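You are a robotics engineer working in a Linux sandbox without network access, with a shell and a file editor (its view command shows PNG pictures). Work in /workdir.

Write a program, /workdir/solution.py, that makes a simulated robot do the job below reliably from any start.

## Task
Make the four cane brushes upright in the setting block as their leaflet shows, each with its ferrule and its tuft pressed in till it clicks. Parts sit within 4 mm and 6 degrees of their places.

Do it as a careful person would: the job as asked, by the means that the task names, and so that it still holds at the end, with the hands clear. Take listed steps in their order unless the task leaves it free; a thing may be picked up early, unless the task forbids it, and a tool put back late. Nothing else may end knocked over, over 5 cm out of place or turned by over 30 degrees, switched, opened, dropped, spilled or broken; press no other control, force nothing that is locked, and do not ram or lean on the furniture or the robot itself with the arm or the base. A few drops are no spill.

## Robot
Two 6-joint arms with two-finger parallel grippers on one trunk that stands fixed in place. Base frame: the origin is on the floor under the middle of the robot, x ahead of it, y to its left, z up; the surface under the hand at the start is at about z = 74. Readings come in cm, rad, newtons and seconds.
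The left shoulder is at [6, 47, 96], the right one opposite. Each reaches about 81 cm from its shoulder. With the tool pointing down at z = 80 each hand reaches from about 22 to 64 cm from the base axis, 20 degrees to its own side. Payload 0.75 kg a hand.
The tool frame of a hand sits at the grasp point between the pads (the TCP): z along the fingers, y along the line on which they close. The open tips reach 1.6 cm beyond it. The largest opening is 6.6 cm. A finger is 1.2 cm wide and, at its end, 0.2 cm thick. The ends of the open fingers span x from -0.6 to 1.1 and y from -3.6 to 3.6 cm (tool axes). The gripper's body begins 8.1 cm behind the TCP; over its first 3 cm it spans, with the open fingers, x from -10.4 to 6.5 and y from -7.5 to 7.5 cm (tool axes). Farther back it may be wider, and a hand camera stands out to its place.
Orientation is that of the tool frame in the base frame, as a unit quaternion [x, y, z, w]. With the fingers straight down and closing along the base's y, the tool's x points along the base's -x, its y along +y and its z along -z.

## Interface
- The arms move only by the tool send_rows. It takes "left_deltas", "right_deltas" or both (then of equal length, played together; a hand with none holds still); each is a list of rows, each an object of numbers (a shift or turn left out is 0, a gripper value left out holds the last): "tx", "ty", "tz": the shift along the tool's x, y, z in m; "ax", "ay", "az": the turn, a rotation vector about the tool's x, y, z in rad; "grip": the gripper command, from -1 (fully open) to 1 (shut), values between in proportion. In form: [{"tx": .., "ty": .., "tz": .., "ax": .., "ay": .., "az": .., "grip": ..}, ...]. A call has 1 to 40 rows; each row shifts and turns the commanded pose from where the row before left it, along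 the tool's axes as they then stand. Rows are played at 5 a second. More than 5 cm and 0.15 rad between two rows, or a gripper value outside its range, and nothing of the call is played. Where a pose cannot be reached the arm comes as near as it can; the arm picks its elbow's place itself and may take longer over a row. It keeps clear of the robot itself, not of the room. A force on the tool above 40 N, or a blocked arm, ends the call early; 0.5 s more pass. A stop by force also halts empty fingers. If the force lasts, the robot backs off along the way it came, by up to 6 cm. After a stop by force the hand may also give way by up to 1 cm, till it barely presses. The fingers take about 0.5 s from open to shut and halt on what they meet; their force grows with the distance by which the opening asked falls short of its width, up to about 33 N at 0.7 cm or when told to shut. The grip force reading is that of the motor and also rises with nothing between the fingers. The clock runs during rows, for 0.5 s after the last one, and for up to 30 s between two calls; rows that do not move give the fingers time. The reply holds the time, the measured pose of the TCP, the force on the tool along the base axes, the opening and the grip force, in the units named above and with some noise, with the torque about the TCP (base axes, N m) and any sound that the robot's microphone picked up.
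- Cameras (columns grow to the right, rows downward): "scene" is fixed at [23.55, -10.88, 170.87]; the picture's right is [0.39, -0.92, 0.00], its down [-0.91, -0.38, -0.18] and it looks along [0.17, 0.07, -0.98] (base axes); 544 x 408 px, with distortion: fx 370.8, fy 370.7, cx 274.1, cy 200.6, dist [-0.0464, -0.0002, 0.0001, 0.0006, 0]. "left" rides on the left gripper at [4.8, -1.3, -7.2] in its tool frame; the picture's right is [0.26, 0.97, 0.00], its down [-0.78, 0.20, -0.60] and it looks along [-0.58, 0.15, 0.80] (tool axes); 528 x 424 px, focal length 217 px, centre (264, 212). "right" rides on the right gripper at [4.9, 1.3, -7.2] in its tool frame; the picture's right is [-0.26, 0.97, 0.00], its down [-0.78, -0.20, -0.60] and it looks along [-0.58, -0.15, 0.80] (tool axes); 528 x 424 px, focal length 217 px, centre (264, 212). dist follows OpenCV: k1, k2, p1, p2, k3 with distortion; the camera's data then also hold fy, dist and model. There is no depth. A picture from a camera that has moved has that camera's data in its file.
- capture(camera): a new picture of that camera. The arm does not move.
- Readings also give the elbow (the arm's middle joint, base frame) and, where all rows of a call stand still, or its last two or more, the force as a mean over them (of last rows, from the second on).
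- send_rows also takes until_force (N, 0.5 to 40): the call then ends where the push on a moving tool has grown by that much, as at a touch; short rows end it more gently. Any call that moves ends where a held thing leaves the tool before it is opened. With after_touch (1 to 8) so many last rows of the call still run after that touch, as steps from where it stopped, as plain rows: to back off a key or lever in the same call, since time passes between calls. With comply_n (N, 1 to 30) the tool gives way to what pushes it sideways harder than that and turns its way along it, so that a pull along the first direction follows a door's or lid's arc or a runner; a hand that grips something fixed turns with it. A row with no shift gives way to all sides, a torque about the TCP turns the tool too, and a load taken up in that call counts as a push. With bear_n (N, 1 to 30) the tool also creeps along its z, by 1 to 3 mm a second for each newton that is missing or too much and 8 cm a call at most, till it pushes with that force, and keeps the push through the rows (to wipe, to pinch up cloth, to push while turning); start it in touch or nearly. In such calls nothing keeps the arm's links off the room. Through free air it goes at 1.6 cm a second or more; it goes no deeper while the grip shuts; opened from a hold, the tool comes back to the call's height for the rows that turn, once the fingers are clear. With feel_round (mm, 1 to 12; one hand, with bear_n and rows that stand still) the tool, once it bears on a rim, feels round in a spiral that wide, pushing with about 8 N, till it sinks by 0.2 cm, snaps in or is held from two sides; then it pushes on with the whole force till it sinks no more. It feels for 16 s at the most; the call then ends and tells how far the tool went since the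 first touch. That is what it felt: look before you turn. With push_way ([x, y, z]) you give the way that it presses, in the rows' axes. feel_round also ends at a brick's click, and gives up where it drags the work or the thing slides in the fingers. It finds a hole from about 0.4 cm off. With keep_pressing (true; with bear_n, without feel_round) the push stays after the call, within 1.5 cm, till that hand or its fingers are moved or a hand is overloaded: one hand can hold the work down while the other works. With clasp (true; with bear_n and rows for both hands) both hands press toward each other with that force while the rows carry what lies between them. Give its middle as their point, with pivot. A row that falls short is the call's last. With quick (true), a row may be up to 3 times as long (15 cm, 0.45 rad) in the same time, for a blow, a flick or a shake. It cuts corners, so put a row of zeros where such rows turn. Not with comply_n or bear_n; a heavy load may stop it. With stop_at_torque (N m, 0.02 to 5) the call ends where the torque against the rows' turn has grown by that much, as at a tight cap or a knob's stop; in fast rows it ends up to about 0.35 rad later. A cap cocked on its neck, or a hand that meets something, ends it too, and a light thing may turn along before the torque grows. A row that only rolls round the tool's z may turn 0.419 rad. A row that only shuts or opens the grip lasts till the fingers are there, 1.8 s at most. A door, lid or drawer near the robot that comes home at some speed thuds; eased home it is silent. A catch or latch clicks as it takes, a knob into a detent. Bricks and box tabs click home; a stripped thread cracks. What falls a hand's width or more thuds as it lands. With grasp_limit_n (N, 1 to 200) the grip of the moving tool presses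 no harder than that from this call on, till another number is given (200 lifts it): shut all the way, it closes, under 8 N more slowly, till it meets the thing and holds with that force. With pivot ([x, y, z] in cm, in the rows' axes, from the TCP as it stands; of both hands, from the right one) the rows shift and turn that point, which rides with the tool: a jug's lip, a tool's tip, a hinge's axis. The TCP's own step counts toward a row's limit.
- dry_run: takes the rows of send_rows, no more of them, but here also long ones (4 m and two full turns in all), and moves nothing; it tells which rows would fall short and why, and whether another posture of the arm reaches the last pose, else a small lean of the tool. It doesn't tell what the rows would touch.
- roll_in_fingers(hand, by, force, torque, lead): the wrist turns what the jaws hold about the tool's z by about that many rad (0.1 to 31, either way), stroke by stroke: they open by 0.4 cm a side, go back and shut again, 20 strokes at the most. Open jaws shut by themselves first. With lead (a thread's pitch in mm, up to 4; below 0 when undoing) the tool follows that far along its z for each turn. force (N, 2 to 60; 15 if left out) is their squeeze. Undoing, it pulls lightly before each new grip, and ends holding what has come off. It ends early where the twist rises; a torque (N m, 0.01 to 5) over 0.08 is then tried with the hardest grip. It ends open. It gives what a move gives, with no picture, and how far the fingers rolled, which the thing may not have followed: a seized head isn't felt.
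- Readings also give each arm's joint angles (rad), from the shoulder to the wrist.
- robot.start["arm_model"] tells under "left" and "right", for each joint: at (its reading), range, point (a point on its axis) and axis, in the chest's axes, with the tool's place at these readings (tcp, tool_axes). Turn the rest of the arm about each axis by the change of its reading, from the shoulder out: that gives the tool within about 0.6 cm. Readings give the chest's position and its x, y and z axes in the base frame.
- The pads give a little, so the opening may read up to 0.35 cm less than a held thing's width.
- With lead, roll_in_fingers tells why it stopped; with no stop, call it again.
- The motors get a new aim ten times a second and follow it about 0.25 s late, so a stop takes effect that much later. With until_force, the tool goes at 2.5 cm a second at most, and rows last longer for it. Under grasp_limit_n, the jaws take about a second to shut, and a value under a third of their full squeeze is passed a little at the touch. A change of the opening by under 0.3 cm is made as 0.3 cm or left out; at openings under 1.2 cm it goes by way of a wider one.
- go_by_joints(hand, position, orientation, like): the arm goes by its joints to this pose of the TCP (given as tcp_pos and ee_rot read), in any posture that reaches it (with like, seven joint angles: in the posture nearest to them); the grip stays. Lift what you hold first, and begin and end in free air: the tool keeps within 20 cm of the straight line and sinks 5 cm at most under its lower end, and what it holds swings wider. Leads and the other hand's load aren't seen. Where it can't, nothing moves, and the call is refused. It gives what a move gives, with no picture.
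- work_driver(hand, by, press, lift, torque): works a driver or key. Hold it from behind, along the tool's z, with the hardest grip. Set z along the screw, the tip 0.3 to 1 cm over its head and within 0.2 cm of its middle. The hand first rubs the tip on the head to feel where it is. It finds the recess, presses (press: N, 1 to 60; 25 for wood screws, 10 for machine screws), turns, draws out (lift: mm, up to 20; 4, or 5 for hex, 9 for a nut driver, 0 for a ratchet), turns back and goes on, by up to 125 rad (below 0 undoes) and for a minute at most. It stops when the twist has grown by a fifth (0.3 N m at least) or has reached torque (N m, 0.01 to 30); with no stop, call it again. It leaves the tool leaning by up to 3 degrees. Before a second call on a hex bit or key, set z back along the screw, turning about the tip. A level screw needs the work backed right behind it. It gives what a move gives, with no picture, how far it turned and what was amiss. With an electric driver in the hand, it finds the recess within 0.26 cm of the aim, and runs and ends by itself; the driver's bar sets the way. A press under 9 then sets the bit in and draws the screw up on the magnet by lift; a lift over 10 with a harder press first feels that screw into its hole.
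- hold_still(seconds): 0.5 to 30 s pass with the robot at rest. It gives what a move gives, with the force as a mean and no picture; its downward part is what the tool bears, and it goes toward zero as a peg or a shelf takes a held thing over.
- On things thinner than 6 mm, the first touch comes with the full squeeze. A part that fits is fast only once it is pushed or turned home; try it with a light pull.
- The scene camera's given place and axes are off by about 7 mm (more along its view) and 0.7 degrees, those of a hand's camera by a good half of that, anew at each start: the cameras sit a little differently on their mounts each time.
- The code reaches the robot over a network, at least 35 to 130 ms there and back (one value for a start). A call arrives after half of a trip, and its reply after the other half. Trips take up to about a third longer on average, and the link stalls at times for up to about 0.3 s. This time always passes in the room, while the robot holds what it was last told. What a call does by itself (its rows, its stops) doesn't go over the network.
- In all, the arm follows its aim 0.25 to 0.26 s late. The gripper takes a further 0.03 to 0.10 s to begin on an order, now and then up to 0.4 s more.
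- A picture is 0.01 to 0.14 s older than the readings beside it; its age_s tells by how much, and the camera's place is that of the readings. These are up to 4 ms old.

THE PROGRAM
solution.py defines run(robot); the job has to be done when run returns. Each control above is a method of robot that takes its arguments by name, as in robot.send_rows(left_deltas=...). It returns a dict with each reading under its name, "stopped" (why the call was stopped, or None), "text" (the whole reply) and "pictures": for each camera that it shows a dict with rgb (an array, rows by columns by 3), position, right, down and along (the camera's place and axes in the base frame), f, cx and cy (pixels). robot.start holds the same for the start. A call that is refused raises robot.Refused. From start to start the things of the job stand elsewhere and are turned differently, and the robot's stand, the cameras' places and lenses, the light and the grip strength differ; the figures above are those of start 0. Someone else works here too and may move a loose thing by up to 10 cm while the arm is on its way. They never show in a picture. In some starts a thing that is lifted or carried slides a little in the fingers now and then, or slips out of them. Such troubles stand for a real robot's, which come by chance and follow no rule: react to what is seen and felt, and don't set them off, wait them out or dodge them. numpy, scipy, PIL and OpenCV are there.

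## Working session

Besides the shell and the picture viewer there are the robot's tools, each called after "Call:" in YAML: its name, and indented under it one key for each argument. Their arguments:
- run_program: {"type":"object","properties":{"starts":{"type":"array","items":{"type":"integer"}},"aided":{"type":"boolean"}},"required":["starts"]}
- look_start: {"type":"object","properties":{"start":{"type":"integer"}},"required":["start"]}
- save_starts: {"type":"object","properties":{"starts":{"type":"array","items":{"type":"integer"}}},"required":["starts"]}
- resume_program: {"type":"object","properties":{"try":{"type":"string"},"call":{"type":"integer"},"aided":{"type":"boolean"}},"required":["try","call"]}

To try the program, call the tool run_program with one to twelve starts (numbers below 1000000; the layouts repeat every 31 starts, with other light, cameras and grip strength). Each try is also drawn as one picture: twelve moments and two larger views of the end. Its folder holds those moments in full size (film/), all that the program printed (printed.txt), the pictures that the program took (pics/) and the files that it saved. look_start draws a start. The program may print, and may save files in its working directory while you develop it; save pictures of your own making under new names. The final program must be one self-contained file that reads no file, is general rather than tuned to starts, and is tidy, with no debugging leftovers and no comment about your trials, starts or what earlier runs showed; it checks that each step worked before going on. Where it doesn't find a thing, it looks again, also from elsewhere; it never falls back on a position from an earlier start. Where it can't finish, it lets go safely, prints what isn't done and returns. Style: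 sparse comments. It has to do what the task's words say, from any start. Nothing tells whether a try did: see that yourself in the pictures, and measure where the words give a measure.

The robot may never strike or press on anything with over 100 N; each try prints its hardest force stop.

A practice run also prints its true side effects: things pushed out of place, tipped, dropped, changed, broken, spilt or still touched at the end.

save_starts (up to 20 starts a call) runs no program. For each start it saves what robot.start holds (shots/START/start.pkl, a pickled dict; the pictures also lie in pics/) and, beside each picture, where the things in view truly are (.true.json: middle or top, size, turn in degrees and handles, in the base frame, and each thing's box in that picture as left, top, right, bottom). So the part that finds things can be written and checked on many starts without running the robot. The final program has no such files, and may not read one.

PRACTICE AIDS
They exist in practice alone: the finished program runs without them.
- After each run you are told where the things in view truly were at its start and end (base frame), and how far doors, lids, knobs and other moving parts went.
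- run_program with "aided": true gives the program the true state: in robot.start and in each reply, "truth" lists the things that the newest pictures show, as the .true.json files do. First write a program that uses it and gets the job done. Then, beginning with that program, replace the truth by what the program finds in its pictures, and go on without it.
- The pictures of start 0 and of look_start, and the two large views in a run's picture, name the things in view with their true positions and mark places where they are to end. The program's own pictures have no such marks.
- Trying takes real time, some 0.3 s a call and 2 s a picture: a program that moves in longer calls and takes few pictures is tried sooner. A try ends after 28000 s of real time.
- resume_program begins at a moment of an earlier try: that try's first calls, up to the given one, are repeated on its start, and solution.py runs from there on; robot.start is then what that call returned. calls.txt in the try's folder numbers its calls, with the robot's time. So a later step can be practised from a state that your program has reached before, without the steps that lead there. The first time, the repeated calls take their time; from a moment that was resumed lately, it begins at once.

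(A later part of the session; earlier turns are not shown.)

```bash
cd /workdir; cat src/b_vision.py src/d_find.py
```

```text
# ---------------------------------------------------------------- pictures

def camera_pose(picture):
    axes = np.array([picture["right"], picture["down"], picture["along"]], float).T
    return pose(Rotation.from_matrix(axes).as_matrix(), picture["position"])


def sample(image, uv):
    uv = np.asarray(uv, np.float32)
    flat = uv.reshape(-1, 2)
    rows = np.pad(flat, ((0, -len(flat) % 512), (0, 0))).reshape(-1, 512, 2)
    out = cv2.remap(image, rows, None, cv2.INTER_LINEAR)
    return out.reshape(-1, *image.shape[2:])[:len(flat)].reshape(uv.shape[:-1] + image.shape[2:])


def likeness(tones, paints):
    """From 0 to 1: how well each tone fits its paint."""
    z = (tones - paints[..., :3]) / paints[..., 3:]
    return 1 / (1 + ((z * z).sum(-1) / 8) ** 2)


class View:
    """A picture with the pose T of its camera in the room; grey is the table's colour for that camera."""

    def __init__(self, picture, T=None, grey=150):
        self.T = camera_pose(picture) if T is None else T
        self.f = np.array([picture["f"], picture.get("fy", picture["f"])], np.float32)
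        self.centre = np.array([picture["cx"], picture["cy"]], np.float32)
        self.k1 = float(picture["dist"][0]) if "dist" in picture else 0.0
        self.image = cv2.GaussianBlur(np.asarray(picture["rgb"], np.float32), (0, 0), 0.6) * np.float32(150 / grey)
        r, g, b = np.log((self.image + 15) / 165).transpose(2, 0, 1)
        self.tones = np.dstack([(r + g + b) / 3, r - g, (r + g) / 2 - b])
        self.free = np.pad(np.ones(np.subtract(self.image.shape[:2], 8), np.float32), 4)
        self.fields = {}

    @property
    def eye(self):
        return self.T[:3, 3]

    def project(self, points):
        points = carry(inv(self.T), points)
        xy = points[..., :2] / np.maximum(points[..., 2:], 0.01)
        if self.k1:
            xy = xy * (1 + self.k1 * np.minimum((xy * xy).sum(-1, keepdims=True), 2))
        return self.centre + self.f * xy

    def on_level(self, uv, z):
        """Where the rays through these pixels meet the height z."""
        rays = np.c_[(uv - self.centre) / self.f, np.ones(len(uv))] @ self.T[:3, :3].T
        return self.eye + rays * (z - self.eye[2]) / np.minimum(rays[:, 2:], -1e-3)

    def hide_fingers(self, tool, gap):
        for corners in finger_corners(gap):
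            uv = self.project(carry(tool, corners))
            far = [uv[2] + 600 * unit(uv[3] - uv[2]), uv[1] + 600 * unit(uv[0] - uv[1])]
            cv2.fillPoly(self.free, [np.int32(np.round([uv[1], uv[2], *far]))], 0)

    def without(self, points):
        """The same view with all that these points span blanked out."""
        view = copy.copy(self)
        view.free, view.fields = self.free.copy(), {}
        cv2.fillConvexPoly(view.free, cv2.convexHull(np.int32(np.clip(self.project(points), -9999, 9999))), 0)
        return view

    def shows(self, uv):
        return sample(self.free, uv) > 0.99

    def field(self, blur):
        """Edge directions as doubled angles, with their contrast levelled."""
        if not self.fields:
            g = np.log(self.image + 12)
            gx, gy = cv2.Sobel(g, -1, 1, 0) / 8, cv2.Sobel(g, -1, 0, 1) / 8
            a, b, c = (gx * gx).sum(2), (gy * gy).sum(2), (gx * gy).sum(2)
            level = a + b + 0.002 + 0.5 * cv2.GaussianBlur(a + b, (0, 0), 2.5)
            clear = cv2.erode(self.free, np.ones((5, 5), np.uint8))
            self.fields[0] = np.dstack([a - b, 2 * c]) * (clear / level)[..., None]
        if blur not in self.fields:
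            self.fields[blur] = cv2.GaussianBlur(self.fields[0], (0, 0), blur) * np.float32(np.hypot(1, blur / 1.2))
        return self.fields[blur]

    def edges(self, uv, normals, reach, paints):
        """How far the nearest strong edge lies along each normal, and the trust in it.

        With paints, an edge counts only if it has that paint behind it and another in front.
        """
        t = np.arange(-reach - 3, reach + 3.01, 0.5)
        across = uv[:, None] + normals[:, None] * t[:, None]
        profile = sample(self.image, across)
        g = np.linalg.norm(profile[:, 6:-4] - profile[:, 4:-6], axis=2)
        t = t[5:-5]
        trust = np.clip((g - 2.5) / 6, 0, 1) * self.shows(across[:, 3:-7])
        trust[:, 1:-1] *= (g[:, 1:-1] >= g[:, :-2]) & (g[:, 1:-1] > g[:, 2:])
        trust[:, [0, -1]] = 0
        if paints is None:
            trust *= self.shows(across[:, 10:])
        else:
            like = likeness(sample(self.tones, across), paints[:, None])
            trust *= np.clip(2.5 * (like[:, :-10] - 0.7 * like[:, 10:]), 0, 1)
        i = np.clip((g * trust * np.exp(-0.5 * (t / reach) ** 2)).argmax(1), 1, len(t) - 2)
        k = np.arange(len(i))
        a, b, c = g[k, i - 1], g[k, i], g[k, i + 1]
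        return t[i] + 0.25 * np.clip((a - c) / np.minimum(a - 2 * b + c, -1e-6), -1, 1), trust[k, i]


def anneal(score, count):
    """Random search, coarse to fine, for the best of six parameters that are each known to within 1."""
    rng = np.random.default_rng(0)
    X = rng.normal(size=(count, 6))
    X[0] = 0
    for blur, step in ((1, 0.3), (1, 0.2), (0.5, 0.12), (0.5, 0.08), (0.25, 0.04), (0.25, 0.02), (0.25, 0)):
        value = score(X, blur) - 0.002 * (X * X).sum(1)
        best = X[np.argsort(-value)[:30]]
        X = np.vstack([best, best[rng.integers(30, size=count // 3)] + step * rng.normal(size=(count // 3, 6))])
    return best[0]


class Fit:
    """The pose of a model in one or more views, near a guess.

    spread holds the guess's uncertainty as turns (rad) and shifts along the axes of the frame about;
    search is the coarseness in pixels of a first random search. Gives T, count (the outline's points
    that lie on edges), support (their share of those in sight) and information.
    """

    def __init__(self, views, model, guess, spread, about=None, search=None, reaches=(4, 3, 2, 2), tries=2400):
        about = guess if about is None else about
        spread = np.asarray(spread, float)
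        local = inv(about) @ guess

        def moved(X):
            steps = np.tile(np.eye(4), (len(X), 1, 1))
            steps[:, :3, :3] = Rotation.from_rotvec(X[:, :3] * spread[:3]).as_matrix()
            steps[:, :3, 3] = X[:, 3:] * spread[3:]
            return about @ steps @ local

        x = np.zeros(6)
        if search:
            x = anneal(lambda X, blur: sum(model.score(view, moved(X), max(1.0, blur * search)) for view in views), tries)
        self.T = moved(x[None])[0]
        for reach in reaches:
            poses = moved(x + 1e-3 * np.eye(7, 6, -1))
            rows, self.traces = [], []
            for view in views:
                outlines = [model.outline(carry(inv(T), view.eye), carry(inv(guess), view.eye)) for T in poses]
                uv, *nudged = (view.project(carry(T, o[0])) for T, o in zip(poses, outlines))
                points, tangents, paints = outlines[0]
                normals = unit(view.project(carry(poses[0], points + 1e-3 * tangents)) - uv)[:, ::-1] * [1, -1]
                J = ((np.array(nudged) - uv) * normals).sum(2).T / 1e-3
                rows.append(np.c_[J, np.array(view.edges(uv, normals, reach, paints)).T, view.shows(uv - normals)])
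                self.traces.append(uv)
            rows = np.vstack(rows)
            J, (offset, trust, in_sight) = rows[:, :6], rows[:, 6:].T
            step = np.zeros(6)
            for _ in range(8):
                weight = trust / (1 + ((offset - J @ step) / (0.35 * reach)) ** 2) ** 2
                H = J.T @ (J * weight[:, None])
                step = np.linalg.solve(4 * H + np.eye(6), 4 * J.T @ (weight * offset) - x)
            x = x + step
            self.T, self.x, self.weight = moved(x[None])[0], x, weight
            self.count = float(weight.sum())
            self.support = self.count / max(in_sight.sum(), 1)
            self.information = H / np.outer(spread, spread)


# ---------------------------------------------------------------- what things look like

def line(a, b, n):
    a, b = np.asarray(a, float), np.asarray(b, float)
    return a + ((np.arange(n) + 0.5) / n)[:, None] * (b - a), np.tile(unit(b - a), (n, 1))


def loop(corners, counts):
    return [line(corners[i], corners[(i + 1) % 4], counts[i % 2]) for i in range(4)]


def level_box(x0, x1, y0, y1, z, counts):
    return loop([(x0, y1, z), (x0, y0, z), (x1, y0, z), (x1, y1, z)], counts)


class Edges:
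    """A thing known by sharp edges that are fixed on it."""

    def __init__(self, pieces):
        self.points, self.tangents = (np.vstack(column) for column in zip(*pieces))

    def outline(self, eye, judge):
        return self.points, self.tangents, None

    def score(self, view, poses, blur):
        points, tangents = (a[::1 + len(a) // 160] for a in (self.points, self.tangents))
        uv, on = (view.project(p @ poses[:, :3, :3].transpose(0, 2, 1) + poses[:, None, :3, 3])
                  for p in (points, points + 0.02 * tangents))
        F, dx, dy = sample(view.field(blur), uv), *(on - uv).transpose(2, 0, 1)
        agree = (F[..., 0] * (dy * dy - dx * dx) - 2 * F[..., 1] * dx * dy) / (dx * dx + dy * dy + 1e-12)
        return np.clip(agree, -0.3, 0.9).mean(-1)


def block_edges():
    pieces = level_box(-3.2, 3.2, -13, 13, 0, (40, 12))
    spokes = np.array([heading(a) for a in np.arange(16) * 22.5])
    for y in HOLES:
        pieces.append((spokes * 0.865 + [0, y, 0], np.cross(UP, spokes)))
        pieces += level_box(-2.81, -1.59, y - 1.21, y + 1.21, 0.03, (6, 4))
    pieces += loop([(-3.23, 5.5, -0.62), (-3.23, -5.5, -0.62), (-3.23, -5.5, -2.17), (-3.23, 5.5, -2.17)], (14, 3))
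    pieces.append(line((-3.2, 13, -2.78), (-3.2, -13, -2.78), 16))
    return Edges(pieces)


BLOCK = block_edges()
FINGER_EDGE = np.array([(-1.96, 0.523, -3.77), (-0.07, 0.011, 1.56), (0.92, 0.059, 1.68), (1.49, 1.406, -1.27)])


def finger_corners(gap):
    return [(FINGER_EDGE + [0, gap / 2, 0]) * [1, side, 1] for side in (1, -1)]


def finger_edges(gap):
    return Edges([line(c[i], c[i + 1], n) for c in finger_corners(gap) for i, n in enumerate((30, 5, 24))])


@functools.lru_cache(None)
def hand_points(gap):
    """Points all over the fingers, the gripper's body and the wrist, in the tool's frame."""
    def slab(xs, ys, z, step):
        grid = [np.linspace(a, b, int(abs(b - a) / step) + 2) for a, b in (xs, ys)]
        return np.array([(x, y, z) for x in grid[0] for y in grid[1]])
    finger = np.vstack([slab((-0.07 - 0.355 * d, 0.92 + 0.2 * d), (gap / 2 + 0.09 * d, gap / 2 + 0.2 + 0.42 * d), 1.65 - d, 1)
                        for d in (0, 0.7, 1.5, 2.5, 3.5, 5, 6.5, 8, 9.7)])
    body = [slab((-10.4, 6.5), (-7.5, 7.5), z, 1.5) for z in (-8.1, -11.1)]
    wrist = [slab((-5, 6.5), (-5, 5), z, 2) for z in (-14, -17, -20, -23)]
    return np.vstack([finger, finger * [1, -1, 1], *body, *wrist])


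# Brightness, redness and yellowness as logarithms relative to the table, then the spread of each.
PAINTS = {
    "copper": (-0.72, 0.47, 0.66, 0.35, 0.07, 0.14),
    "green": (-0.25, 0.02, 0.40, 0.30, 0.03, 0.09),
    "pale": (0.0, 0.12, 0.34, 0.25, 0.03, 0.07),
    "red": (-0.8, 1.0, 0.58, 0.30, 0.16, 0.12),
    "blue": (-0.62, -0.33, -0.69, 0.30, 0.10, 0.15),
    "black": (-1.28, 0.03, 0.02, 0.20, 0.04, 0.06),
    "white": (0.0, 0.04, 0.12, 0.20, 0.025, 0.04),
    "collar": (-0.48, 0.18, 0.44, 0.20, 0.03, 0.06),
    "stem": (-0.45, 0.2, 0.48, 0.30, 0.03, 0.06),
    "bore": (-1.3, 0.15, 0.35, 0.30, 0.12, 0.20),
    "flax": (-0.75, 0.2, 0.75, 0.28, 0.04, 0.14),
    "iris": (-0.95, -0.2, 0.32, 0.35, 0.07, 0.10),
    "pine": (-0.95, 0.54, 0.73, 0.28, 0.09, 0.13),
    "coconut": (-1.28, 0.22, 0.28, 0.22, 0.06, 0.10),
}


class Turned:
    """A round thing, known by its painted bands (s0, r0, s1, r1, paint, points) from foot to top.

    rims are the ends that show: (s, outward, r, rounding, paint, points). bore is the radius of
    a dark opening in the top; its near edge then stands in for the top's outline.
    """

    def __init__(self, bands, rims, bore=0):
        self.bands, self.rims, self.bore = bands, rims, bore
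        rows = [(s0 + (s1 - s0) * k, r0 + (r1 - r0) * k, *PAINTS[paint])
                for s0, r0, s1, r1, paint, n in bands for k in (np.arange(n // 3 + 1) + 0.5) / (n // 3 + 1)]
        self.rungs = np.array(rows)

    def outline(self, eye, judge):
        """Points, tangents (clockwise) and paints of the outline; the eye called judge decides which arcs show."""
        d = max(np.hypot(eye[0], eye[1]), 1e-3)
        e = np.array([eye[0], eye[1], 0]) / d
        f = np.array([-e[1], e[0], 0])
        pieces = []
        for s0, r0, s1, r1, paint, n in self.bands:
            w = np.arccos(np.clip((r0 + (r1 - r0) / (s1 - s0) * (eye[2] - s0)) / d, -1, 1))
            for side in (1, -1):
                u = e * np.cos(w) + side * f * np.sin(w)
                points, tangents = line(UP * s0 + u * r0, UP * s1 + u * r1, n)
                pieces.append((points, -side * tangents, np.tile(PAINTS[paint], (n, 1))))
        for s, outward, r, rounding, paint, n in self.rims:
            t = ((np.arange(n)[:, None] + 0.5) / n * 2 - 1) * 1.3
            if self.bore and outward > 0 and judge[2] > s:
                r, rounding, t = self.bore, 0, 0.8 * t
            elif outward * (judge[2] - s) > 0:
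                t += np.pi
            s -= outward * rounding
            points = UP * s + (r - rounding) * (e * np.cos(t) + f * np.sin(t))
            tangents = outward * np.sign(np.cos(t)) * (f * np.cos(t) - e * np.sin(t))
            points += rounding * unit(np.cross(tangents, points - eye))
            pieces.append((points, tangents, np.tile(PAINTS[paint], (n, 1))))
        return [np.vstack(column) for column in zip(*pieces)]

    def score(self, view, poses, blur, unseen=0.2):
        """From 0 to 1: how much of each paint lies just inside the outline and not just outside."""
        feet, axes = poses[:, None, :3, 3], poses[:, None, :3, 2]
        s, r, paints = self.rungs[:, :1], self.rungs[:, 1:2], self.rungs[:, 2:]
        rays = feet + axes * s.mean() - view.eye
        margin = (0.7 + 1.3 * blur) * np.linalg.norm(rays, axis=2, keepdims=True) / view.f[0]
        rays = unit(rays)
        sideways = unit(np.cross(axes, rays))
        front, upward, along = np.cross(axes, sideways), np.cross(rays, sideways), (axes * rays).sum(2, keepdims=True)
        inset = np.maximum(r - margin, 0.3 * r)
        inner = [feet + axes * s + side * sideways * inset + front * np.sqrt(r * r - inset ** 2) for side in (1, -1)]
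        outer = [feet + axes * s + side * sideways * (r + margin) for side in (1, -1)]
        paints = [paints, paints]
        for at, outward, radius, _, paint, _ in self.rims:
            rim = feet + axes * at + outward * upward * radius * np.abs(along)
            cap = 2 * radius * np.maximum(-outward * along, 0) * (radius > 0.5)
            inner += [rim - outward * upward * (np.minimum(margin, 0.5) + cap)] * 2
            outer += [rim + outward * upward * margin] * 2
            paints += [np.array([PAINTS[paint]])] * 2
        for side in (1, 1, -1, -1) if self.bore else ():
            top = feet + axes * self.rims[-1][0]
            inner.append(top + side * sideways * 0.4 * self.bore)
            outer.append(top + side * sideways * (self.bore + 0.15))
            paints.append(np.array([PAINTS["bore"]]))
        paints = np.vstack(paints)
        inner, outer = (view.project(np.concatenate(points, 1)) for points in (inner, outer))
        seen = view.shows(inner)
        inner, outer = (likeness(sample(view.tones, uv), paints) for uv in (inner, outer))
        return np.where(seen, inner - 0.7 * outer, unseen).mean(1)

    def presence(self, view, T):
        """The score of what is in sight, and the share that is."""
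        low, high = (self.score(view, T[None], 1.2, unseen)[0] for unseen in (0, 1))
        return low / max(1 - high + low, 0.05), 1 - high + low


def cane_model(colour, held=False):
    return Turned([(0.3, 0.82, 2.7, 0.82, "green", 14), (3.0, 0.97, 7.6, 0.97, colour, 10),
                   (7.95, 0.82, 8.35, 0.82, "green", 2), (8.75, 0.7, 10.0, 0.7, "pale", 10)],
                  [(0, -1, 0.82, 0.2, "green", 10), (10.2, 1, 0.7, 0.1, "pale", 8)])


def ferrule_model(colour, held=False):
    rims = [(0, -1, 0.94, 0.08, "copper", 14), (1.8, 1, 0.94, 0.08, "copper", 8)]
    return Turned([(0.12, 0.94, 0.9 if held else 1.65, 0.94, "copper", 12)], rims, bore=0.77 * held)


def tuft_model(colour, held=False):
    bands = [(1.6, 0.86, 3.3, 0.86, "collar", 8), (3.8, 0.78, 7.0, 1.28, colour, 16)]
    rims = [(1.4, -1, 0.86, 0.2, "collar", 8), (3.45, -1, 0.72, 0, colour, 10)]
    if held:
        return Turned([(0.2, 0.38, 1.1, 0.38, "stem", 20)] + bands, rims + [(0, -1, 0.36, 0.15, "stem", 8)])
    return Turned(bands, rims)


def socket_model(colour, capped):
    """The top of a cane that stands in the block."""
    bands = [(5.5, 0.98, 7.5, 0.98, colour, 4), (7.95, 0.83, 8.3, 0.83, "green", 2)]
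    top = (8.6, 0.94, 10.0, 0.94, "copper", 14) if capped else (8.7, 0.7, 10.0, 0.7, "pale", 14)
    return Turned(bands + [top], [(10.2, 1, top[1], 0.1, "pale", 8)], bore=0.41)


class Shape:
    """A kind of part: its looks, its radii along its length, how it may rest and how it is taken and put in."""

    def __init__(self, name, model, stations, radii, standing, lying, hold, opening, depth):
        self.name, self.model, self.stations, self.radii = name, model, stations, radii
        self.length, self.hold, self.opening, self.depth = stations[-1], hold, opening, depth
        self.stances = [upright(UP * (TABLE + standing))] if standing is not None else []
        self.stances += [upright(UP * (TABLE + lying[0]), heading(yaw) + UP * lying[1]) for yaw in range(0, 360, 10)]
        self.skin = np.array([UP * s + heading(a) * self.radius(s)
                              for s in np.linspace(0, self.length, 8) for a in range(0, 360, 45)])

    def radius(self, s):
        return np.interp(s, self.stations, self.radii)


CANE = Shape("cane", cane_model, (0, 2.8, 7.8, 10.2), (0.82, 0.95, 0.95, 0.7),
             standing=None, lying=(1.3, 0), hold=7.0, opening=3.8, depth=2.2)
FERRULE = Shape("ferrule", ferrule_model, (0, 1.8), (0.95, 0.95),
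                standing=0, lying=(0.95, 0), hold=1.25, opening=3.8, depth=1.8)
TUFT = Shape("tuft", tuft_model, (0, 1.4, 3.6, 8.5), (0.4, 0.87, 0.87, 1.45),
             standing=0.8, lying=(0.75, 0.08), hold=2.5, opening=4.2, depth=1.4)


# ---------------------------------------------------------------- finding things

def find_block(view):
    """The setting block's pose by a search of the whole table, or None."""
    places = np.mgrid[30:80:1.25, -45:45:1.5].reshape(2, -1).T
    found = []
    for yaw in range(-60, 61, 5):
        poses = np.tile(pose(rot(UP * np.radians(yaw)), UP * BLOCK_TOP), (len(places), 1, 1))
        poses[:, :2, 3] = places
        scores = BLOCK.score(view, poses, max(2.0, 0.55 * view.f[0] / (view.eye[2] - TABLE)))
        found += [(scores[i], poses[i]) for i in np.argsort(-scores)[:3]]
    fits = [Fit([view], BLOCK, T, [0.01, 0.01, 0.05, 1, 1, 0.5], search=4, reaches=(2, 2))
            for _, T in sorted(found, key=lambda f: -f[0])[:8]]
    fit = max(fits, key=lambda f: f.count)
    dbg('find block', np.array([f.support for f in fits]), fit.count)
    if fit.support < 0.45 or fit.count < 100:
        return None
    return pose(rot(UP * np.radians(bearing(fit.T[:3, 0]))), [*fit.T[:2, 3], BLOCK_TOP])


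def resting_spread(T, across, height):
    """How a part at rest may be off: it can turn on the table but hardly tilt."""
    return [0.012, 0.012, 0.06 if lean(T) > 45 else 1e-4, across, across, height]


def hints(view, shape, model, allowed):
    """Scored poses in which this one view might show the part."""
    s0, _, s1, _, paint, _ = max(model.bands, key=lambda band: band[5])
    like = cv2.GaussianBlur(likeness(view.tones, np.float32(PAINTS[paint])), (0, 0), 1.2) * view.free
    seeds = np.argwhere(like[::2, ::2] > 0.4)[:, ::-1] * 2.0
    poses = []
    for stance in shape.stances:
        key = carry(stance, UP * (s0 + s1) / 2)
        places = view.on_level(seeds, key[2])
        places = places[np.linalg.norm(places - view.eye, axis=1) < 55]
        places = places[np.unique(np.round(places[:, :2] / 0.4) @ [1, 1e4], return_index=True)[1]]
        places = places[allowed(places)]
        poses.append(np.tile(stance, (len(places), 1, 1)))
        poses[-1][:, :3, 3] += places - key
    poses = np.concatenate(poses)
    if not len(poses):
        return []
    scores = np.concatenate([model.score(view, poses[i:i + 4000], 1.5) for i in range(0, len(poses), 4000)])
    return [(scores[i], poses[i]) for i in np.argsort(-scores)[:400] if scores[i] > 0.3]


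def find_parts(views, shape, colour, allowed, most):
    """The best places for such a part, checked against all views: (score, pose), best first."""
    model, middle, tried, found = shape.model(colour), UP * shape.length / 2, [], []
    for _, T in sorted((h for view in views for h in hints(view, shape, model, allowed)), key=lambda h: -h[0]):
        if len(tried) == 3 * most + 2:
            break
        if any(norm(carry(T, middle) - carry(P, middle)) < 1.6 and (lean(T) > 45) == (lean(P) > 45) for P in tried):
            continue
        tried.append(T)
        seeing = [v for v in views if v.shows(v.project(carry(T, shape.skin))).mean() > 0.7 and norm(v.eye - T[:3, 3]) < 60]
        if seeing:
            seeing.sort(key=lambda v: -model.score(v, T[None], 2.5)[0])
            T = Fit(seeing[:3], model, T, resting_spread(T, 0.4, 0.25 if shape is CANE else 0.1),
                    about=pose(None, carry(T, middle)), search=3, reaches=(), tries=450).T
            scores = sorted((model.score(v, T[None], 1.5)[0] for v in seeing), reverse=True)
            scores = (scores + [0.5 * scores[0]])[:max(2, len(scores) * 3 // 4)]
            found.append((np.mean(scores) - 0.04 * (lean(T) > 45), T))
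    best = []
    for score, T in sorted(found, key=lambda f: -f[0]):
        if all(norm(carry(T, middle) - carry(P, middle)) > 1.7 for _, P in best):
            best.append((score, T))
    return best
```

```bash
cd /workdir; cat src/e_plan.py src/f_job.py
```

```text
# ---------------------------------------------------------------- keeping clear

TIP = np.array([0.42, 0.0, 1.0])
HOVER = 5.0


class Part:
    def __init__(self, shape, colour, T):
        self.shape, self.colour, self.T = shape, colour, T
        self.model, self.fixed = shape.model(colour), False

    def __str__(self):
        return f"{self.colour} {self.shape.name}".strip()

    @property
    def middle(self):
        return carry(self.T, UP * self.shape.length / 2)

    def distance(self, points):
        x, y, s = carry(inv(self.T), points).T
        beyond = np.maximum(-s, s - self.shape.length)
        return np.hypot(np.maximum(np.hypot(x, y) - self.shape.radius(s), 0), np.maximum(beyond, 0))


def box_distance(points, T, half):
    return np.linalg.norm(np.maximum(np.abs(carry(inv(T), points)) - half, 0), axis=1)


def grip_on(s, pitch, roll=0):
    """The tool's pose in a part's frame when it holds the part s from its foot."""
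    return placing(pointing(roll, pitch), TIP, UP * s)


class Room:
    """What is known to stand on the table, and where the hands fit in between."""

    def __init__(self, arms):
        self.arms, self.block, self.parts, self.holder = arms, None, [], []

    def obstacles(self, arm, skip=None):
        """A function that gives the distances of points from each thing in the way of this arm."""
        other, = (a for a in self.arms if a is not arm)
        hand = cKDTree(carry(other.T, hand_points(round(other.gap, 1))))
        parts = [p for p in self.parts if p is not skip and p is not arm.part]

        def distances(points):
            x, y, z = carry(inv(self.block), points).T
            leaflet = np.maximum.reduce([4 + 0.25 * (z + 2.8) - x, z - 25, np.abs(y) - 32])
            rows = [points[:, 2] - TABLE, leaflet, hand.query(points, distance_upper_bound=12)[0] - 0.5,
                    box_distance(points, shifted(self.block, -1.4 * UP), (3.2, 13, 1.4))]
            rows += [box_distance(points, T, half) for T, half in self.holder]
            return np.array(rows + [p.distance(points) for p in parts])
        return distances

    def ease(self, arm, goal, gap, distances, near=None):
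        """The cost of working with the tool at goal, and the posture for it."""
        q = arm.posture(goal) if near is None else arm.posture(goal, near)
        if q is None or abs(q[4]) < 0.22:
            return np.inf, None
        above = arm.posture(shifted(goal, HOVER * UP), q)
        if above is None:
            return np.inf, None
        points = hand_points(gap)
        margins = 0.2 + 0.09 * np.linalg.norm(points - TIP, axis=1)
        crowding = (margins / np.maximum(distances(carry(goal, points)), 1e-3)).max(1)
        if crowding.max() > 2:
            return np.inf, None
        straight_wrist = min(abs(q[4]), abs(above[4])) if q[4] * above[4] > 0 else 0
        strain = np.maximum([(1 - min(q[2], above[2])) / 0.3, (0.6 - straight_wrist) / 0.2, (q[1] - 1.0) / 0.12], 0)
        return (crowding ** 2).sum() + (strain ** 2).sum() + 0.1 * (q[3] ** 2 + q[5] ** 2), q

    def best_turn(self, arm, frame, grip, gap, distances):
        """The easiest way round a part's axis for this grip: its cost and the tool's pose in the frame."""
        grips = [pose(rot(UP * np.radians(roll))) @ grip for roll in range(0, 360, 8)]
        costs = [self.ease(arm, frame @ g, gap, distances)[0] for g in grips]
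        return min(costs), grips[int(np.argmin(costs))]

    def route(self, arm, T, q=None):
        """Joint readings on a clear way to the pose T."""
        q = arm.posture(T) if q is None else q
        if q is None:
            raise Trouble(f"out of the {arm.side} arm's reach")
        distances, start = self.obstacles(arm), arm.T
        points = hand_points(round(arm.gap, 1))
        if arm.part:
            points = np.vstack([points, carry(arm.held, arm.part.shape.skin)])

        def way_out(at, posture, lift, draw):
            path = arm.line(posture, shifted(at, UP * lift - draw * heading(arm.radial(at[:3, 3]))))
            return path and [posture] + path

        def slack(path):
            poses = [arm.chain(p)[0] for p in path]
            clear = np.array([distances(carry(arm.true(p)[0], points)).min() for p in path])
            ends = [np.array([norm(P[:3, 3] - poses[i][:3, 3]) for P in poses]) for i in (0, -1)]
            wanted = np.minimum.reduce([np.full(len(path), 3.0), clear[0] + 0.2 * ends[0], clear[-1] + 0.2 * ends[1]])
            return (clear - wanted).min()

        options = []
        for lifts in ((0, 0), (3, 0), (0, 4), (4, 4), (8, 0), (0, 8), (8, 8), (13, 4), (4, 13), (13, 13), (19, 19)):
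            for draw in (0.1, 0.7):
                up, down = way_out(start, arm.q, lifts[0], draw * lifts[0]), way_out(T, q, lifts[1], draw * lifts[1])
                if up and down:
                    steps = int(np.abs(down[-1] - up[-1]) @ [25, 25, 18, 4, 8, 4] / 1.5) + 2
                    legs = [up, list(np.linspace(up[-1], down[-1], steps)), down[::-1]]
                    options.append((slack(sum(legs, [])), legs))
                    if options[-1][0] > -0.3:
                        return legs
        if options and max(o[0] for o in options) > -1.2:
            return max(options, key=lambda o: o[0])[1]
        raise Trouble(f"no clear way for the {arm.side} hand")

    def lookout(self, arm, point, toward, spans, slopes):
        """A pose from which the hand's camera sees the point beneath its fingers, looking about toward."""
        distances, points, best = self.obstacles(arm), hand_points(round(arm.gap, 1)), (np.inf, None)
        for turn, span, slope, aside in itertools.product(range(-40, 41, 10), spans, slopes, (-20, 0, 20)):
            ray = heading(toward + turn) * np.cos(np.radians(slope)) - UP * np.sin(np.radians(slope))
            cost = (turn / 25) ** 2 + (span / spans[0]) ** 2 + ((slope - slopes[0]) / 20) ** 2 + (aside / 30) ** 2
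            T = placing(pointing(toward + turn + aside, 78 - slope), arm.mount[:3, 3], point - span * ray)
            q = arm.posture(T) if cost < best[0] else None
            if q is not None and q[2] > 0.5:
                clear = distances(carry(T, points)).min()
                cost += (2.5 / max(clear - 1.5, 1e-3)) ** 2
                best = min(best, (cost, T), key=lambda o: o[0])
        if best[0] > 50:
            raise Trouble(f"the {arm.side} camera finds no place to look from")
        return best[1]


# ---------------------------------------------------------------- the job

class Brush:
    def __init__(self, colour, hole):
        self.colour, self.hole, self.parts = colour, hole, {}

    def mouth(self, shape):
        """Where the foot of this kind of part goes in."""
        return self.hole if shape is CANE else self.hole + UP * (CANE.length - CANE.depth)


class Job:
    def __init__(self, robot):
        self.robot = robot
        self.left, self.right = Arm(robot, "left"), Arm(robot, "right")
        self.room = Room((self.left, self.right))
        self.brushes = []

    # ---- moving

    def travel(self, arm, T):
        for leg in self.room.route(arm, T):
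            if norm(leg[-1] - leg[0]) > 0.01:
                arm.follow(leg[1:][::-2][::-1], 0.7 if arm.part else 1.0)
        arm.play([], rest=1)

    def park(self, arm):
        place = arm.pivots[0] * [0, 0.65, 0] + [36, 0, TABLE + 24]
        if norm(arm.T[:3, 3] - place) > 5:
            self.travel(arm, pose(pointing(arm.radial(place), 20), place))

    def close_in(self, arm, point, goal, aim, keenness, stop, tolerance):
        """Brings a point of the tool down to stop above its place in goal, which aim looks for anew."""
        self.travel(arm, shifted(goal, arm.descent(goal, keenness)[0] * HOVER))
        goal = aim()
        for attempt in range(4):
            way, progress = arm.descent(goal, keenness)
            arm.straight(shifted(goal, way * HOVER), 0.4)
            arm.straight(shifted(goal, way * 3.2), 0.2)
            for height, look in ((2.2, True), (1.2, False), (0.5, True), (0, False)):
                step = carry(goal, point) + UP * stop + way * height - carry(arm.T, point)
                arm.glide(np.linalg.solve(progress, np.maximum(progress @ step, 0)))
                if look:
                    goal = aim()
                miss = carry(arm.T, point) - carry(goal, point)
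                dbg('  cone', height, 'miss', miss - way * height - UP * stop, 'rot', (rotvec(arm.T @ inv(goal)) * 57.3).round(1), ((arm.command - arm.q) * 1000).round(), way if height > 2 else '')
            if np.hypot(*miss[:2]) < tolerance * (1 + 0.3 * attempt) and norm(rotvec(inv(goal) @ arm.T)) < 0.06:
                return
            arm.straight(shifted(arm.T, UP * 2.5), 0.3)
        raise Trouble(f"the {arm.side} hand does not get to its place")

    # ---- seeing

    def sight(self, arm):
        """A view from the hand; where it shows the block, that corrects the model of the arm."""
        view, block = arm.look(), self.room.block
        doubt = max(4 / (1 + len(arm.sightings)), 1)
        if unit(view.eye - block[:3, 3])[2] > 0.22 and view.shows(view.project(carry(block, BLOCK.points))).sum() > 80:
            fit = Fit([view], BLOCK, block, doubt * np.repeat([0.012, 0.25], 3), about=view.T, search=2 + doubt)
            fit = Fit([view], BLOCK, fit.T, [0.05] * 3 + [1.0] * 3, reaches=(2, 2))
            dbg('  block', arm.side, 'sup %.2f n %d' % (fit.support, fit.count), np.degrees(rotvec(inv(block) @ fit.T)), (inv(block) @ fit.T)[:3, 3])
            if fit.support > 0.5 and fit.count > 60:
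                arm.learn(inv(view.T) @ fit.T, block, fit.information)
                view.T = arm.T @ arm.mount
        return view

    def measure(self, part, views, guess, spread):
        fit = Fit(views, part.model, guess, spread, about=pose(None, carry(guess, UP * part.shape.hold)), search=4)
        dbg('  part', part, 'sup %.2f n %d' % (fit.support, fit.count), np.array(part.model.presence(views[-1], fit.T)), fit.x.round(1), fmt(fit.T), near(part.shape.name, part.middle))
        if part.model.presence(views[-1], fit.T)[0] < 0.3:
            raise Trouble(f"the {part} is not where it was")
        part.T = fit.T

    def measure_held(self, arm, views):
        """Where the part lies in the fingers: about as it was taken, unless it has slid."""
        model, about = arm.part.shape.model(arm.part.colour, held=True), arm.T @ pose(None, TIP)
        fits = [Fit(views, model, arm.T @ arm.taken, [0.01, tilt, 0.01, shift, 0.06, shift], about=about, search=4)
                for tilt, shift in ((0.015, 0.25), (0.15, 0.55))]
        for fit in fits:
            dbg('  held', arm.part, 'sup %.2f n %d' % (fit.support, fit.count), np.array([model.presence(v, fit.T) for v in views]).ravel(), (inv(arm.T) @ fit.T)[:3, 3], fmt(fit.T), near(arm.part.shape.name, fit.T[:3, 3]))
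        arm.part.T = fits[1 if fits[1].support > fits[0].support + 0.15 else 0].T
        arm.held = inv(arm.T) @ arm.part.T

    # ---- taking

    def grasp(self, arm, part, grip, spread):
        guess, views = part.T, []

        def aim():
            views.append(self.sight(arm))
            self.measure(part, arm.updated(views[-3:]), guess, spread)
            return part.T @ grip
        arm.jaws(part.shape.opening)
        self.close_in(arm, TIP, part.T @ grip, aim, 0.5, 0.05, 0.3)
        held = inv(arm.T) @ part.T
        arm.jaws(0)
        s = carry(inv(held), TIP)[2]
        dbg('gap', arm.gap, s)
        held[1, 3] -= carry(held, UP * s)[1]
        arm.part, arm.held, arm.taken = part, held, held

    def pick(self, arm, part, grip):
        lying = lean(part.T) > 45
        self.grasp(arm, part, grip, [0.01, 0.01, 0.04 if lying else 1e-4, 0.4, 0.4, 0.15])
        arm.straight(shifted(arm.T, UP * 4.5), 0.25, rest=1)
        self.measure_held(arm, [arm.look()])

    def let_go(self, arm):
        arm.part.T, shape = arm.T @ arm.held, arm.part.shape
        arm.jaws(shape.opening)
        arm.part = arm.held = None

    def hand_over(self, giver, taker, pitch):
        part = giver.part
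        place = upright(carry(self.room.block, [-17, 10, 7]))
        level = giver.T @ giver.held
        _, grip = self.room.best_turn(giver, place, inv(giver.held), 1.8, self.room.obstacles(giver))
        grips = [pose(rot(UP * np.radians(r))) @ inv(giver.held) for r in range(0, 360, 8)]
        grip = max(grips, key=lambda g: g[:3, 2] @ heading(giver.radial(place[:3, 3]) - 10))
        self.travel(giver, place @ grip)
        self.measure_held(giver, [giver.look()])
        cost, grip = self.room.best_turn(taker, part.T, grip_on(part.shape.hold, pitch), part.shape.opening,
                                         self.room.obstacles(taker, part))
        dbg('handover', cost, bearing((part.T @ grip)[:3, 2]), giver.q)
        self.grasp(taker, part, grip, [0.03, 0.03, 1e-4, 0.5, 0.5, 0.5])
        self.let_go(giver)
        giver.straight(giver.T @ pose(None, [0, 0, -6]), 0.5)
        self.measure_held(taker, [taker.look()])

    def fetch(self, part, brush):
        shape, room, right, left = part.shape, self.room, self.right, self.left
        seat = upright(brush.mouth(shape) - UP * shape.depth)
        around = room.obstacles(right, brush.parts.get(CANE))
        around = room.obstacles(right)
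        plans = []
        for pitch in range(25, 91, 5):
            cost, _ = room.best_turn(right, seat, grip_on(shape.hold, pitch), 2.8, around)
            if np.isfinite(cost):
                if shape is CANE:
                    plans.append((cost, pitch, None))
                else:
                    more, grip = room.best_turn(right, part.T, grip_on(shape.hold, pitch), shape.opening, room.obstacles(right, part))
                    plans.append((cost + more, pitch, grip))
        dbg('plans', [(round(float(c), 1), p) for c, p, _ in plans])
        _, pitch, grip = min(plans, key=lambda p: p[0])
        if grip is None:
            plans = [room.best_turn(left, part.T, grip_on(3.7, p), shape.opening, room.obstacles(left, part)) for p in (75, 90, 105)]
            dbg('left', [round(float(p[0]), 1) for p in plans])
            self.pick(left, part, min(plans, key=lambda p: p[0])[1])
            self.hand_over(left, right, pitch)
        else:
            dbg('pick', pitch, bearing((part.T @ grip)[:3, 2]), right.posture(part.T @ grip))
            self.pick(right, part, grip)

    # ---- putting in

    def align(self, brush, earlier):
        """Measures the held part and its socket from two sides; gives the tool's pose for entering."""
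        right, shape = self.right, self.right.part.shape
        if shape is CANE:
            model, guess, sway = BLOCK, self.room.block, [0.004] * 3
        else:
            model, guess = socket_model(brush.colour, shape is TUFT), upright(brush.hole - UP * CANE.depth)
            sway = [0.015, 0.015, 1e-4]
        about = pose(None, brush.mouth(shape))
        mouth = carry(inv(guess), brush.mouth(shape))
        own, other = self.sight(right), self.sight(self.left)
        earlier.append(own.without(carry(right.T @ right.held, shape.skin)))
        socket = Fit(right.updated(earlier[-3:]), model, guess, sway + [0.4, 0.4, 0.12], about=about, search=4)
        socket = Fit(earlier[-1:], model, socket.T, [0.002] * 3 + [0.06, 0.06, 0.02], about=about, reaches=(2, 2))
        brush.found = carry(socket.T, mouth)
        fingers = hand_points(round(right.gap, 1))
        nearer = (fingers[:, 2] > -8) & (fingers[:, 1] * carry(inv(right.T), other.eye)[1] > 0)
        seen = Fit([other], model, socket.T, sway + [0.4] * 3, about=about, search=4)
        other.T = shifted(other.T, brush.found - carry(seen.T, mouth))
        dbg('  socket %.2f %.2f' % (socket.support, seen.support), brush.found - carry(seen.T, mouth), fmt(socket.T), near('cane', brush.hole))
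        self.measure_held(right, [own, other.without(carry(right.T, fingers[nearer]))])
        dbg('  found', brush.found, 'offset', right.part.T[:3, 3] - brush.found)
        R = turn_onto(right.part.T[:3, 2], UP) @ right.T[:3, :3]
        return placing(R, right.held[:3, 3], brush.found)

    def insert(self, brush):
        right, left, room = self.right, self.left, self.room
        part = right.part
        shape, mouth = part.shape, brush.mouth(part.shape)
        cost, grip = room.best_turn(right, upright(mouth - UP * shape.depth), inv(right.held), 2.8, room.obstacles(right))
        goal = upright(mouth) @ grip
        dbg('place', cost, bearing(goal[:3, 2]), right.posture(goal))
        self.travel(right, shifted(goal, right.descent(goal, 1)[0] * HOVER))
        left.jaws(0)
        self.travel(left, room.lookout(left, mouth + UP, bearing(goal[:3, 2]) - 90, (15, 18, 22, 26), (30, 40, 50) if shape is CANE else (8, 16, 24, 32)))
        views = []
        self.close_in(right, right.held[:3, 3], goal, lambda: self.align(brush, views), 1, 0.4, 0.12)
        foot, mouth = right.held[:3, 3], brush.found
        start = right.chain(right.command)[0][2, 3] - right.T[2, 3]
        for k in range(14):
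            right.glide(-UP * 0.3)
            at = carry(right.T, foot) - mouth
            lag = start - (right.chain(right.command)[0][2, 3] - right.T[2, 3])
            dbg('  sink', at, 'lag %.2f' % lag, right.reply['right_ft_force'])
            if lag > 0.7:
                break
        right.look(), left.look()
        dbg(near(shape.name, mouth), near('cane', mouth))
        if at[2] > -0.3:
            raise Trouble("it does not go in")
        if shape is not CANE:
            base, q0, T0 = right.command.copy(), right.q.copy(), right.T
            for force in range(4, 37, 4):
                sunk = right.posture(shifted(T0, UP * (carry(right.T, foot) - carry(T0, foot))[2]), q0) - q0
                heard = right.play([base + sunk + force * right.bearing_down(foot)], 0.3, rest=2)
                dbg('  press', force, carry(right.T, foot) - mouth, right.reply['right_ft_force'], (rotvec(right.T @ inv(T0)) * 57.3).round(1))
                if "click" in heard:
                    break
            right.look(), left.look()
            dbg(near(shape.name, mouth), near('cane', mouth))
        right.play([right.q + right.lead(np.zeros(6), right.q)], 0.3, rest=1)
        self.let_go(right)
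        part.fixed, brush.parts[shape] = True, part
        right.straight(shifted(right.T, -3 * heading(bearing(right.T[:3, 2])) + UP * 1.5), 0.3)
        right.look(), left.look()
        dbg('done', part, fmt(part.T), near(shape.name, mouth), near('cane', mouth))
```

```bash
cd /workdir; cat dev/aided.py dev/x1.py dev/dbg.py dev/x3.py
```

```text
def truth_pose(t,length):
    c=np.array(t['centre'],float)
    a=heading(t['yaw']+90) if t['tilt']>45 else UP
    return upright(c-a*length/2,a)
COL=dict(red='flax',blue='iris',black='pine',white='coconut')
def setup(robot):
    J=Job(robot); L,R=J.left,J.right
    L.anchor(pose(pointing(-20,0),[35,35,100])); R.anchor(pose(pointing(20,0),[35,-35,100]))
    B=J.room.block=find_block(View(robot.capture(camera='scene')['pictures']['scene'])); T0=list(DBG['truth']); DBG['B']=B
    W=B@inv(pose(None,[60.7,-8.0,BLOCK_TOP])); dbg('B',B[:3,3],bearing(B[:3,0]))
    for t in T0:
        n=t['name']
        if 'bound' in n: J.room.parts.append(Part(CANE,n.split('-')[0],W@truth_pose(t,10.2)))
        elif 'ferrule' in n: J.room.parts.append(Part(FERRULE,'',W@truth_pose(t,1.8)))
        elif 'holder' in n: J.room.holder.append((W@pose(rot(UP*np.radians(t['yaw'])),t['centre']),np.array(t['size'])/2))
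        elif 'tuft' in n: J.room.parts.append(Part(TUFT,n.split()[0],W@truth_pose(t,8.5)))
    for a in (L,R): dbg(a.calibrate(),(inv(a.given_mount)@a.mount)[:3,3],a.grey)
    for a,looks in ((R,[((-8,-6,17),35,30),((-18,0,20),15,5),((-8,-18,19),70,10),((-13,-8,20),-60,10),((-22,-20,23),0,5)]),(L,[((-8,8,15),-45,35),((-12,22,17),-70,0),((-18,20,21),-15,0)])):
        for p,yaw,th in looks:
            J.travel(a,B@pose(pointing(yaw,th),p)); v=J.sight(a); VIEWS[v.id].update(T=v.T.copy(),B=B,W=W)
        if a is R: J.park(R)
    J.brushes=[Brush(c,carry(B,[0,y,0])) for c,y in zip(COL,HOLES)]
    return J
def do(J,shape,b):
    dbg('=====',shape.name,b.colour)
    ps=[p for p in J.room.parts if p.shape is shape and not p.fixed and p.colour in ('',b.colour,COL[b.colour])]
    if shape is not CANE: J.park(J.left)
    J.fetch(min(ps,key=lambda p:p.middle[0]),b); J.insert(b)
    if shape is CANE: J.park(J.right)
def run(robot):
    J=setup(robot)
    for shape,i in SEQ: do(J,shape,J.brushes[i])
SEQ=[(CANE,0),(FERRULE,0),(TUFT,0)]
def insert(self, brush):
    right, left, room = self.right, self.left, self.room
    part = right.part
    if part.shape is CANE: return _insert(self,brush)
    shape, mouth = part.shape, brush.mouth(part.shape)
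    cost, grip = room.best_turn(right, upright(mouth - UP * shape.depth), inv(right.held), 2.8, room.obstacles(right))
    goal = upright(mouth) @ grip; seat=goal
    self.travel(right, shifted(goal, right.descent(goal, 1)[0] * HOVER))
    left.jaws(0)
    self.travel(left, room.lookout(left, mouth + UP, bearing(goal[:3, 2]) - 90, (15, 18, 22, 26), (16, 24, 32)))
    trials(self,brush,seat,PAR)
    raise Trouble('end')
def trials(self,brush,seat,pars):
    right=self.right
    low=heading(bearing(seat[:3,2])-90)
    for theta,d in pars:
        views=[]
        def at(goal,tilt,aside,depth):
            foot=right.held[:3,3]; R=goal[:3,:3]
            ax=right.held[:3,2]; rho=tilt/np.hypot(ax[0],ax[1])
            return placing(R@rot(UP*np.radians(rho)),foot,carry(goal,foot)+low*aside-UP*depth)
        def aim():
            g=self.align(brush,views); R=turn_onto((seat@right.held)[:3,2],UP)@seat[:3,:3]
            return placing(R,right.held[:3,3],brush.found)
        goal=seat; way, progress = right.descent(at(goal,theta,d,0), 1)
        right.straight(shifted(at(goal,theta,d,0), way * 4), 0.5,rest=1); goal=aim()
        right.straight(shifted(at(goal,theta,d,0), way * 2.6), 0.2)
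        trace=[]
        for height in (1.8,1.2,0.7,0.35):
            foot=right.held[:3,3]
            step = carry(at(goal,theta,d,0), foot) + way * height - carry(right.T, foot)
            right.glide(np.linalg.solve(progress, np.maximum(progress @ step, 0)))
            if height==1.2: goal=aim()
            B=np.array([np.cross(UP,low),low,UP])
            def rel(): return ((B@(carry(right.T, right.held[:3,3]) - brush.found))*100).round().astype(int)
            trace.append(rel())
        dbg('lean',right.part.T[:3,2]@low)
        lag=right.command-right.q
        for k,(t,a,z) in enumerate(((theta,d,0.1),(theta,0,0.55),(theta/2,0,0.8),(0,0,1.0))):
            right.play([right.posture(at(goal,t,a,z),right.q)+lag],0.15,rest=1); trace.append(rel())
        right.look(); self.left.look()
        dbg('TRIAL',theta,d,' '.join('%s'%t for t in trace[2:]),right.reply['right_ft_force'][2],near(right.part.shape.name,brush.found))
        right.straight(shifted(right.T, UP * 3), 0.2)
PAR=[(15,.12),(20,.12),(10,.1),(15,.2)]*3
_insert=Job.insert; Job.insert=insert
import pickle, time, os
np.set_printoptions(precision=2,suppress=True,linewidth=200)
_F=open('dbg.txt','w')
DBG={'n':0,'truth':None,'t':0,'fits':[],'calls':0,'moves':[]}
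def dbg(*a): print('%6.1f #%d'%(DBG['t'],DBG['calls']),*a,file=_F,flush=True)
def truth(name): return [t for t in (DBG['truth'] or []) if name in t['name']]
def tr(name): return [(t['name'][:8],t['centre'],t['yaw'],t['tilt']) for t in truth(name)]
_last=[None]
def fmt(T): return '%s/%s'%(T[:3,3],np.degrees(np.arcsin(T[:3,2])).round(1))
def near(name,p):
    t=tr(name); t=min(t,key=lambda t:norm(np.array(t[1])-p)) if t else None; return t and '<%s %d %d>'%t[1:]
class EndOfLog(BaseException): pass
class Tap:
    def __init__(s,r,replay=None):
        s._r=r; s.Refused=r.Refused; s.log=[]; s.old=[]
        if replay:
            s.dir='/workdir/runs/'+replay[0]; D=pickle.load(open(s.dir+'/dbg.pkl','rb')); s.old=D['log'][:replay[1]]; s.start=D['start']
        else: s.start=r.start
        DBG['truth']=s.start.get('truth')
    def __getattr__(s,n):
        def g(**k):
            i=DBG['calls']
            if i<len(s.old):
                assert s.old[i][0]==n,('replay differs',i,n,s.old[i][0])
                r=dict(s.old[i][2])
                if 'refused' in r:
                    DBG['calls']+=1; s.log.append(s.old[i]); raise s.Refused(r['refused'])
                if n=='capture': r['pictures']={k['camera']:dict(r['pic'],rgb=cv2.imread(s.dir+'/v%04d.png'%(i+1))[...,::-1].copy())}
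            else:
                try: r=getattr(s._r,n)(**k)
                except s.Refused as e:
                    DBG['calls']+=1; s.log.append((n,k,{'refused':str(e)})); dbg('REFUSED',n,e); raise
            DBG['calls']+=1
            if r.get('truth') is not None: DBG['truth']=r['truth']
            DBG['t']=r.get('time_s',DBG['t'])
            extra=[l for l in r['text'].split('\n') if not l.startswith(('time_s','left_','right_','chest','left joints','right joints','taken'))]
            if extra: dbg('TEXT',n,extra)
            keep={a:b for a,b in r.items() if a!='pictures'}
            if n=='capture':
                DBG['pic']=p=r['pictures'][k['camera']]; keep['pic']={a:b for a,b in p.items() if a!='rgb'}
                cv2.imwrite('v%04d.png'%DBG['calls'],np.asarray(p['rgb'])[...,::-1])
                VIEWS[DBG['calls']]=dict(side=k['camera'],truth=DBG['truth'],pic=keep['pic'])
            s.log.append((n,k,keep))
            return r
        return g
_Fit=Fit
class Fit(_Fit):
    def __init__(s,views,outline,guess,spread,*a,**k):
        _Fit.__init__(s,views,outline,guess,spread,*a,**k); i=0
        for view,uv in zip(views,getattr(s,'traces',[])):
            DBG['fits'].append(dict(id=view.id,uv=uv,w=s.weight[i:i+len(uv)],T=s.T,VT=view.T.copy(),guess=guess,sup=s.support,x=s.x,k=(type(outline).__name__,len(uv)))); i+=len(uv)
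_vi=View.__init__
def _v(self,*a,**k):
    _vi(self,*a,**k); self.id=DBG['calls']
View.__init__=_v
_look=Arm.look
VIEWS={}
def look(self,*a,**k):
    v=_look(self,*a,**k)
    VIEWS[v.id].update(T=v.T.copy(),mount=self.mount,gap=self.gap,q=self.q.copy(),grey=self.grey)
    return v
Arm.look=look
_play=Arm.play
def play(self,commands,*a,**k):
    q0,c0=self.q.copy(),self.command.copy()
    try: return _play(self,commands,*a,**k)
    finally: DBG['moves'].append(dict(n=DBG['calls'],side=self.side,q0=q0,c0=c0,cs=np.array(commands),q=self.q.copy(),c=self.command.copy(),T=self.T))
Arm.play=play
_run=run
def run(robot):
    tap=Tap(robot,globals().get('REPLAY'))
    try: _run(tap)
    except Exception as e:
        import traceback; dbg(traceback.format_exc()[-900:]); print('CRASH',repr(e))
    finally: pickle.dump(dict(views=VIEWS,fits=DBG['fits'],log=tap.log,start=tap.start,moves=DBG['moves']),open('dbg.pkl','wb'))
def insert(self, brush):
    right, left, room = self.right, self.left, self.room
    part = right.part
    if part.shape is CANE: return _insert(self,brush)
    shape, mouth = part.shape, brush.mouth(part.shape)
    cost, grip = room.best_turn(right, upright(mouth - UP * shape.depth), inv(right.held), 2.8, room.obstacles(right))
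    goal = upright(mouth) @ grip
    self.travel(right, shifted(goal, right.descent(goal, 1)[0] * HOVER))
    left.jaws(0)
    self.travel(left, room.lookout(left, mouth + UP, bearing(goal[:3, 2]) - 90, (15, 18, 22, 26), (16, 24, 32)))
    goal=self.align(brush)
    for trial in range(14):
        way, progress = right.descent(goal, 1)
        right.straight(shifted(goal, way * 3.5), 0.4); right.straight(shifted(goal, way * 2.2), 0.2)
        trace=[]
        for height in (1.5,1.0,0.7,0.45,0.2,-0.05,-0.3,-0.55,-0.8):
            foot=right.held[:3,3]
            step = carry(goal, foot) + way * height - carry(right.T, foot)
            if height<0.1: step=way*-0.25
            right.glide(np.linalg.solve(progress, np.maximum(progress @ step, 0)))
            if height==1.0: goal=self.align(brush)
            at=carry(right.T, right.held[:3,3]) - brush.found
            trace.append(at)
        dbg('TRIAL',' '.join('%s'%(t*100).round().astype(int) for t in trace[2:]),right.reply['right_ft_force'][2])
        f0=brush.found
        if at[2]>-0.35: self.align(brush)
        brush.found=f0
        if DBG['calls']>=191: experiment(self,brush); raise Trouble('end')
        right.straight(shifted(right.T, UP * 2), 0.2)
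    raise Trouble('end')
_insert=Job.insert; Job.insert=insert

REPLAY=('023_start1',191)
def push(arm,point,R,targets,force,way0=None):
    cs=[]; last=arm.q
    for p in targets:
        q=arm.posture(placing(R,point,p),last); down=arm.posture(placing(R,point,p-UP*.03),q)-q
        cs.append(q+arm.lead(q-last+down if len(targets)>1 else down*10,q)+force*arm.bearing_down(point)); last=q
    return arm.play(cs,1,rest=1)
def experiment(self,brush):
    right=self.right; foot=right.held[:3,3]; R=right.T[:3,:3]; f0=brush.found.copy()
    def rep(tag): dbg('EXP',tag,carry(right.T,foot)-f0,right.reply['right_ft_force'],right.reply['right_gripper_force'],right.gap)
    p=carry(right.T,foot)
    for F in (4,8,12,15,4):
        push(right,foot,R,[p],F); rep('push %d'%F)
    self.align(brush)
    for r in (0.15,0.25,0.35,0.45,0.55):
        for half in (0,180):
            z=(carry(right.T,foot)-f0)[2]
            push(right,foot,R,[f0+UP*z+r*heading(half+a) for a in range(30,181,30)],4); rep('spiral %.2f'%r)
        self.align(brush)
        if (carry(right.T,foot)-f0)[2]<-.4: break
```

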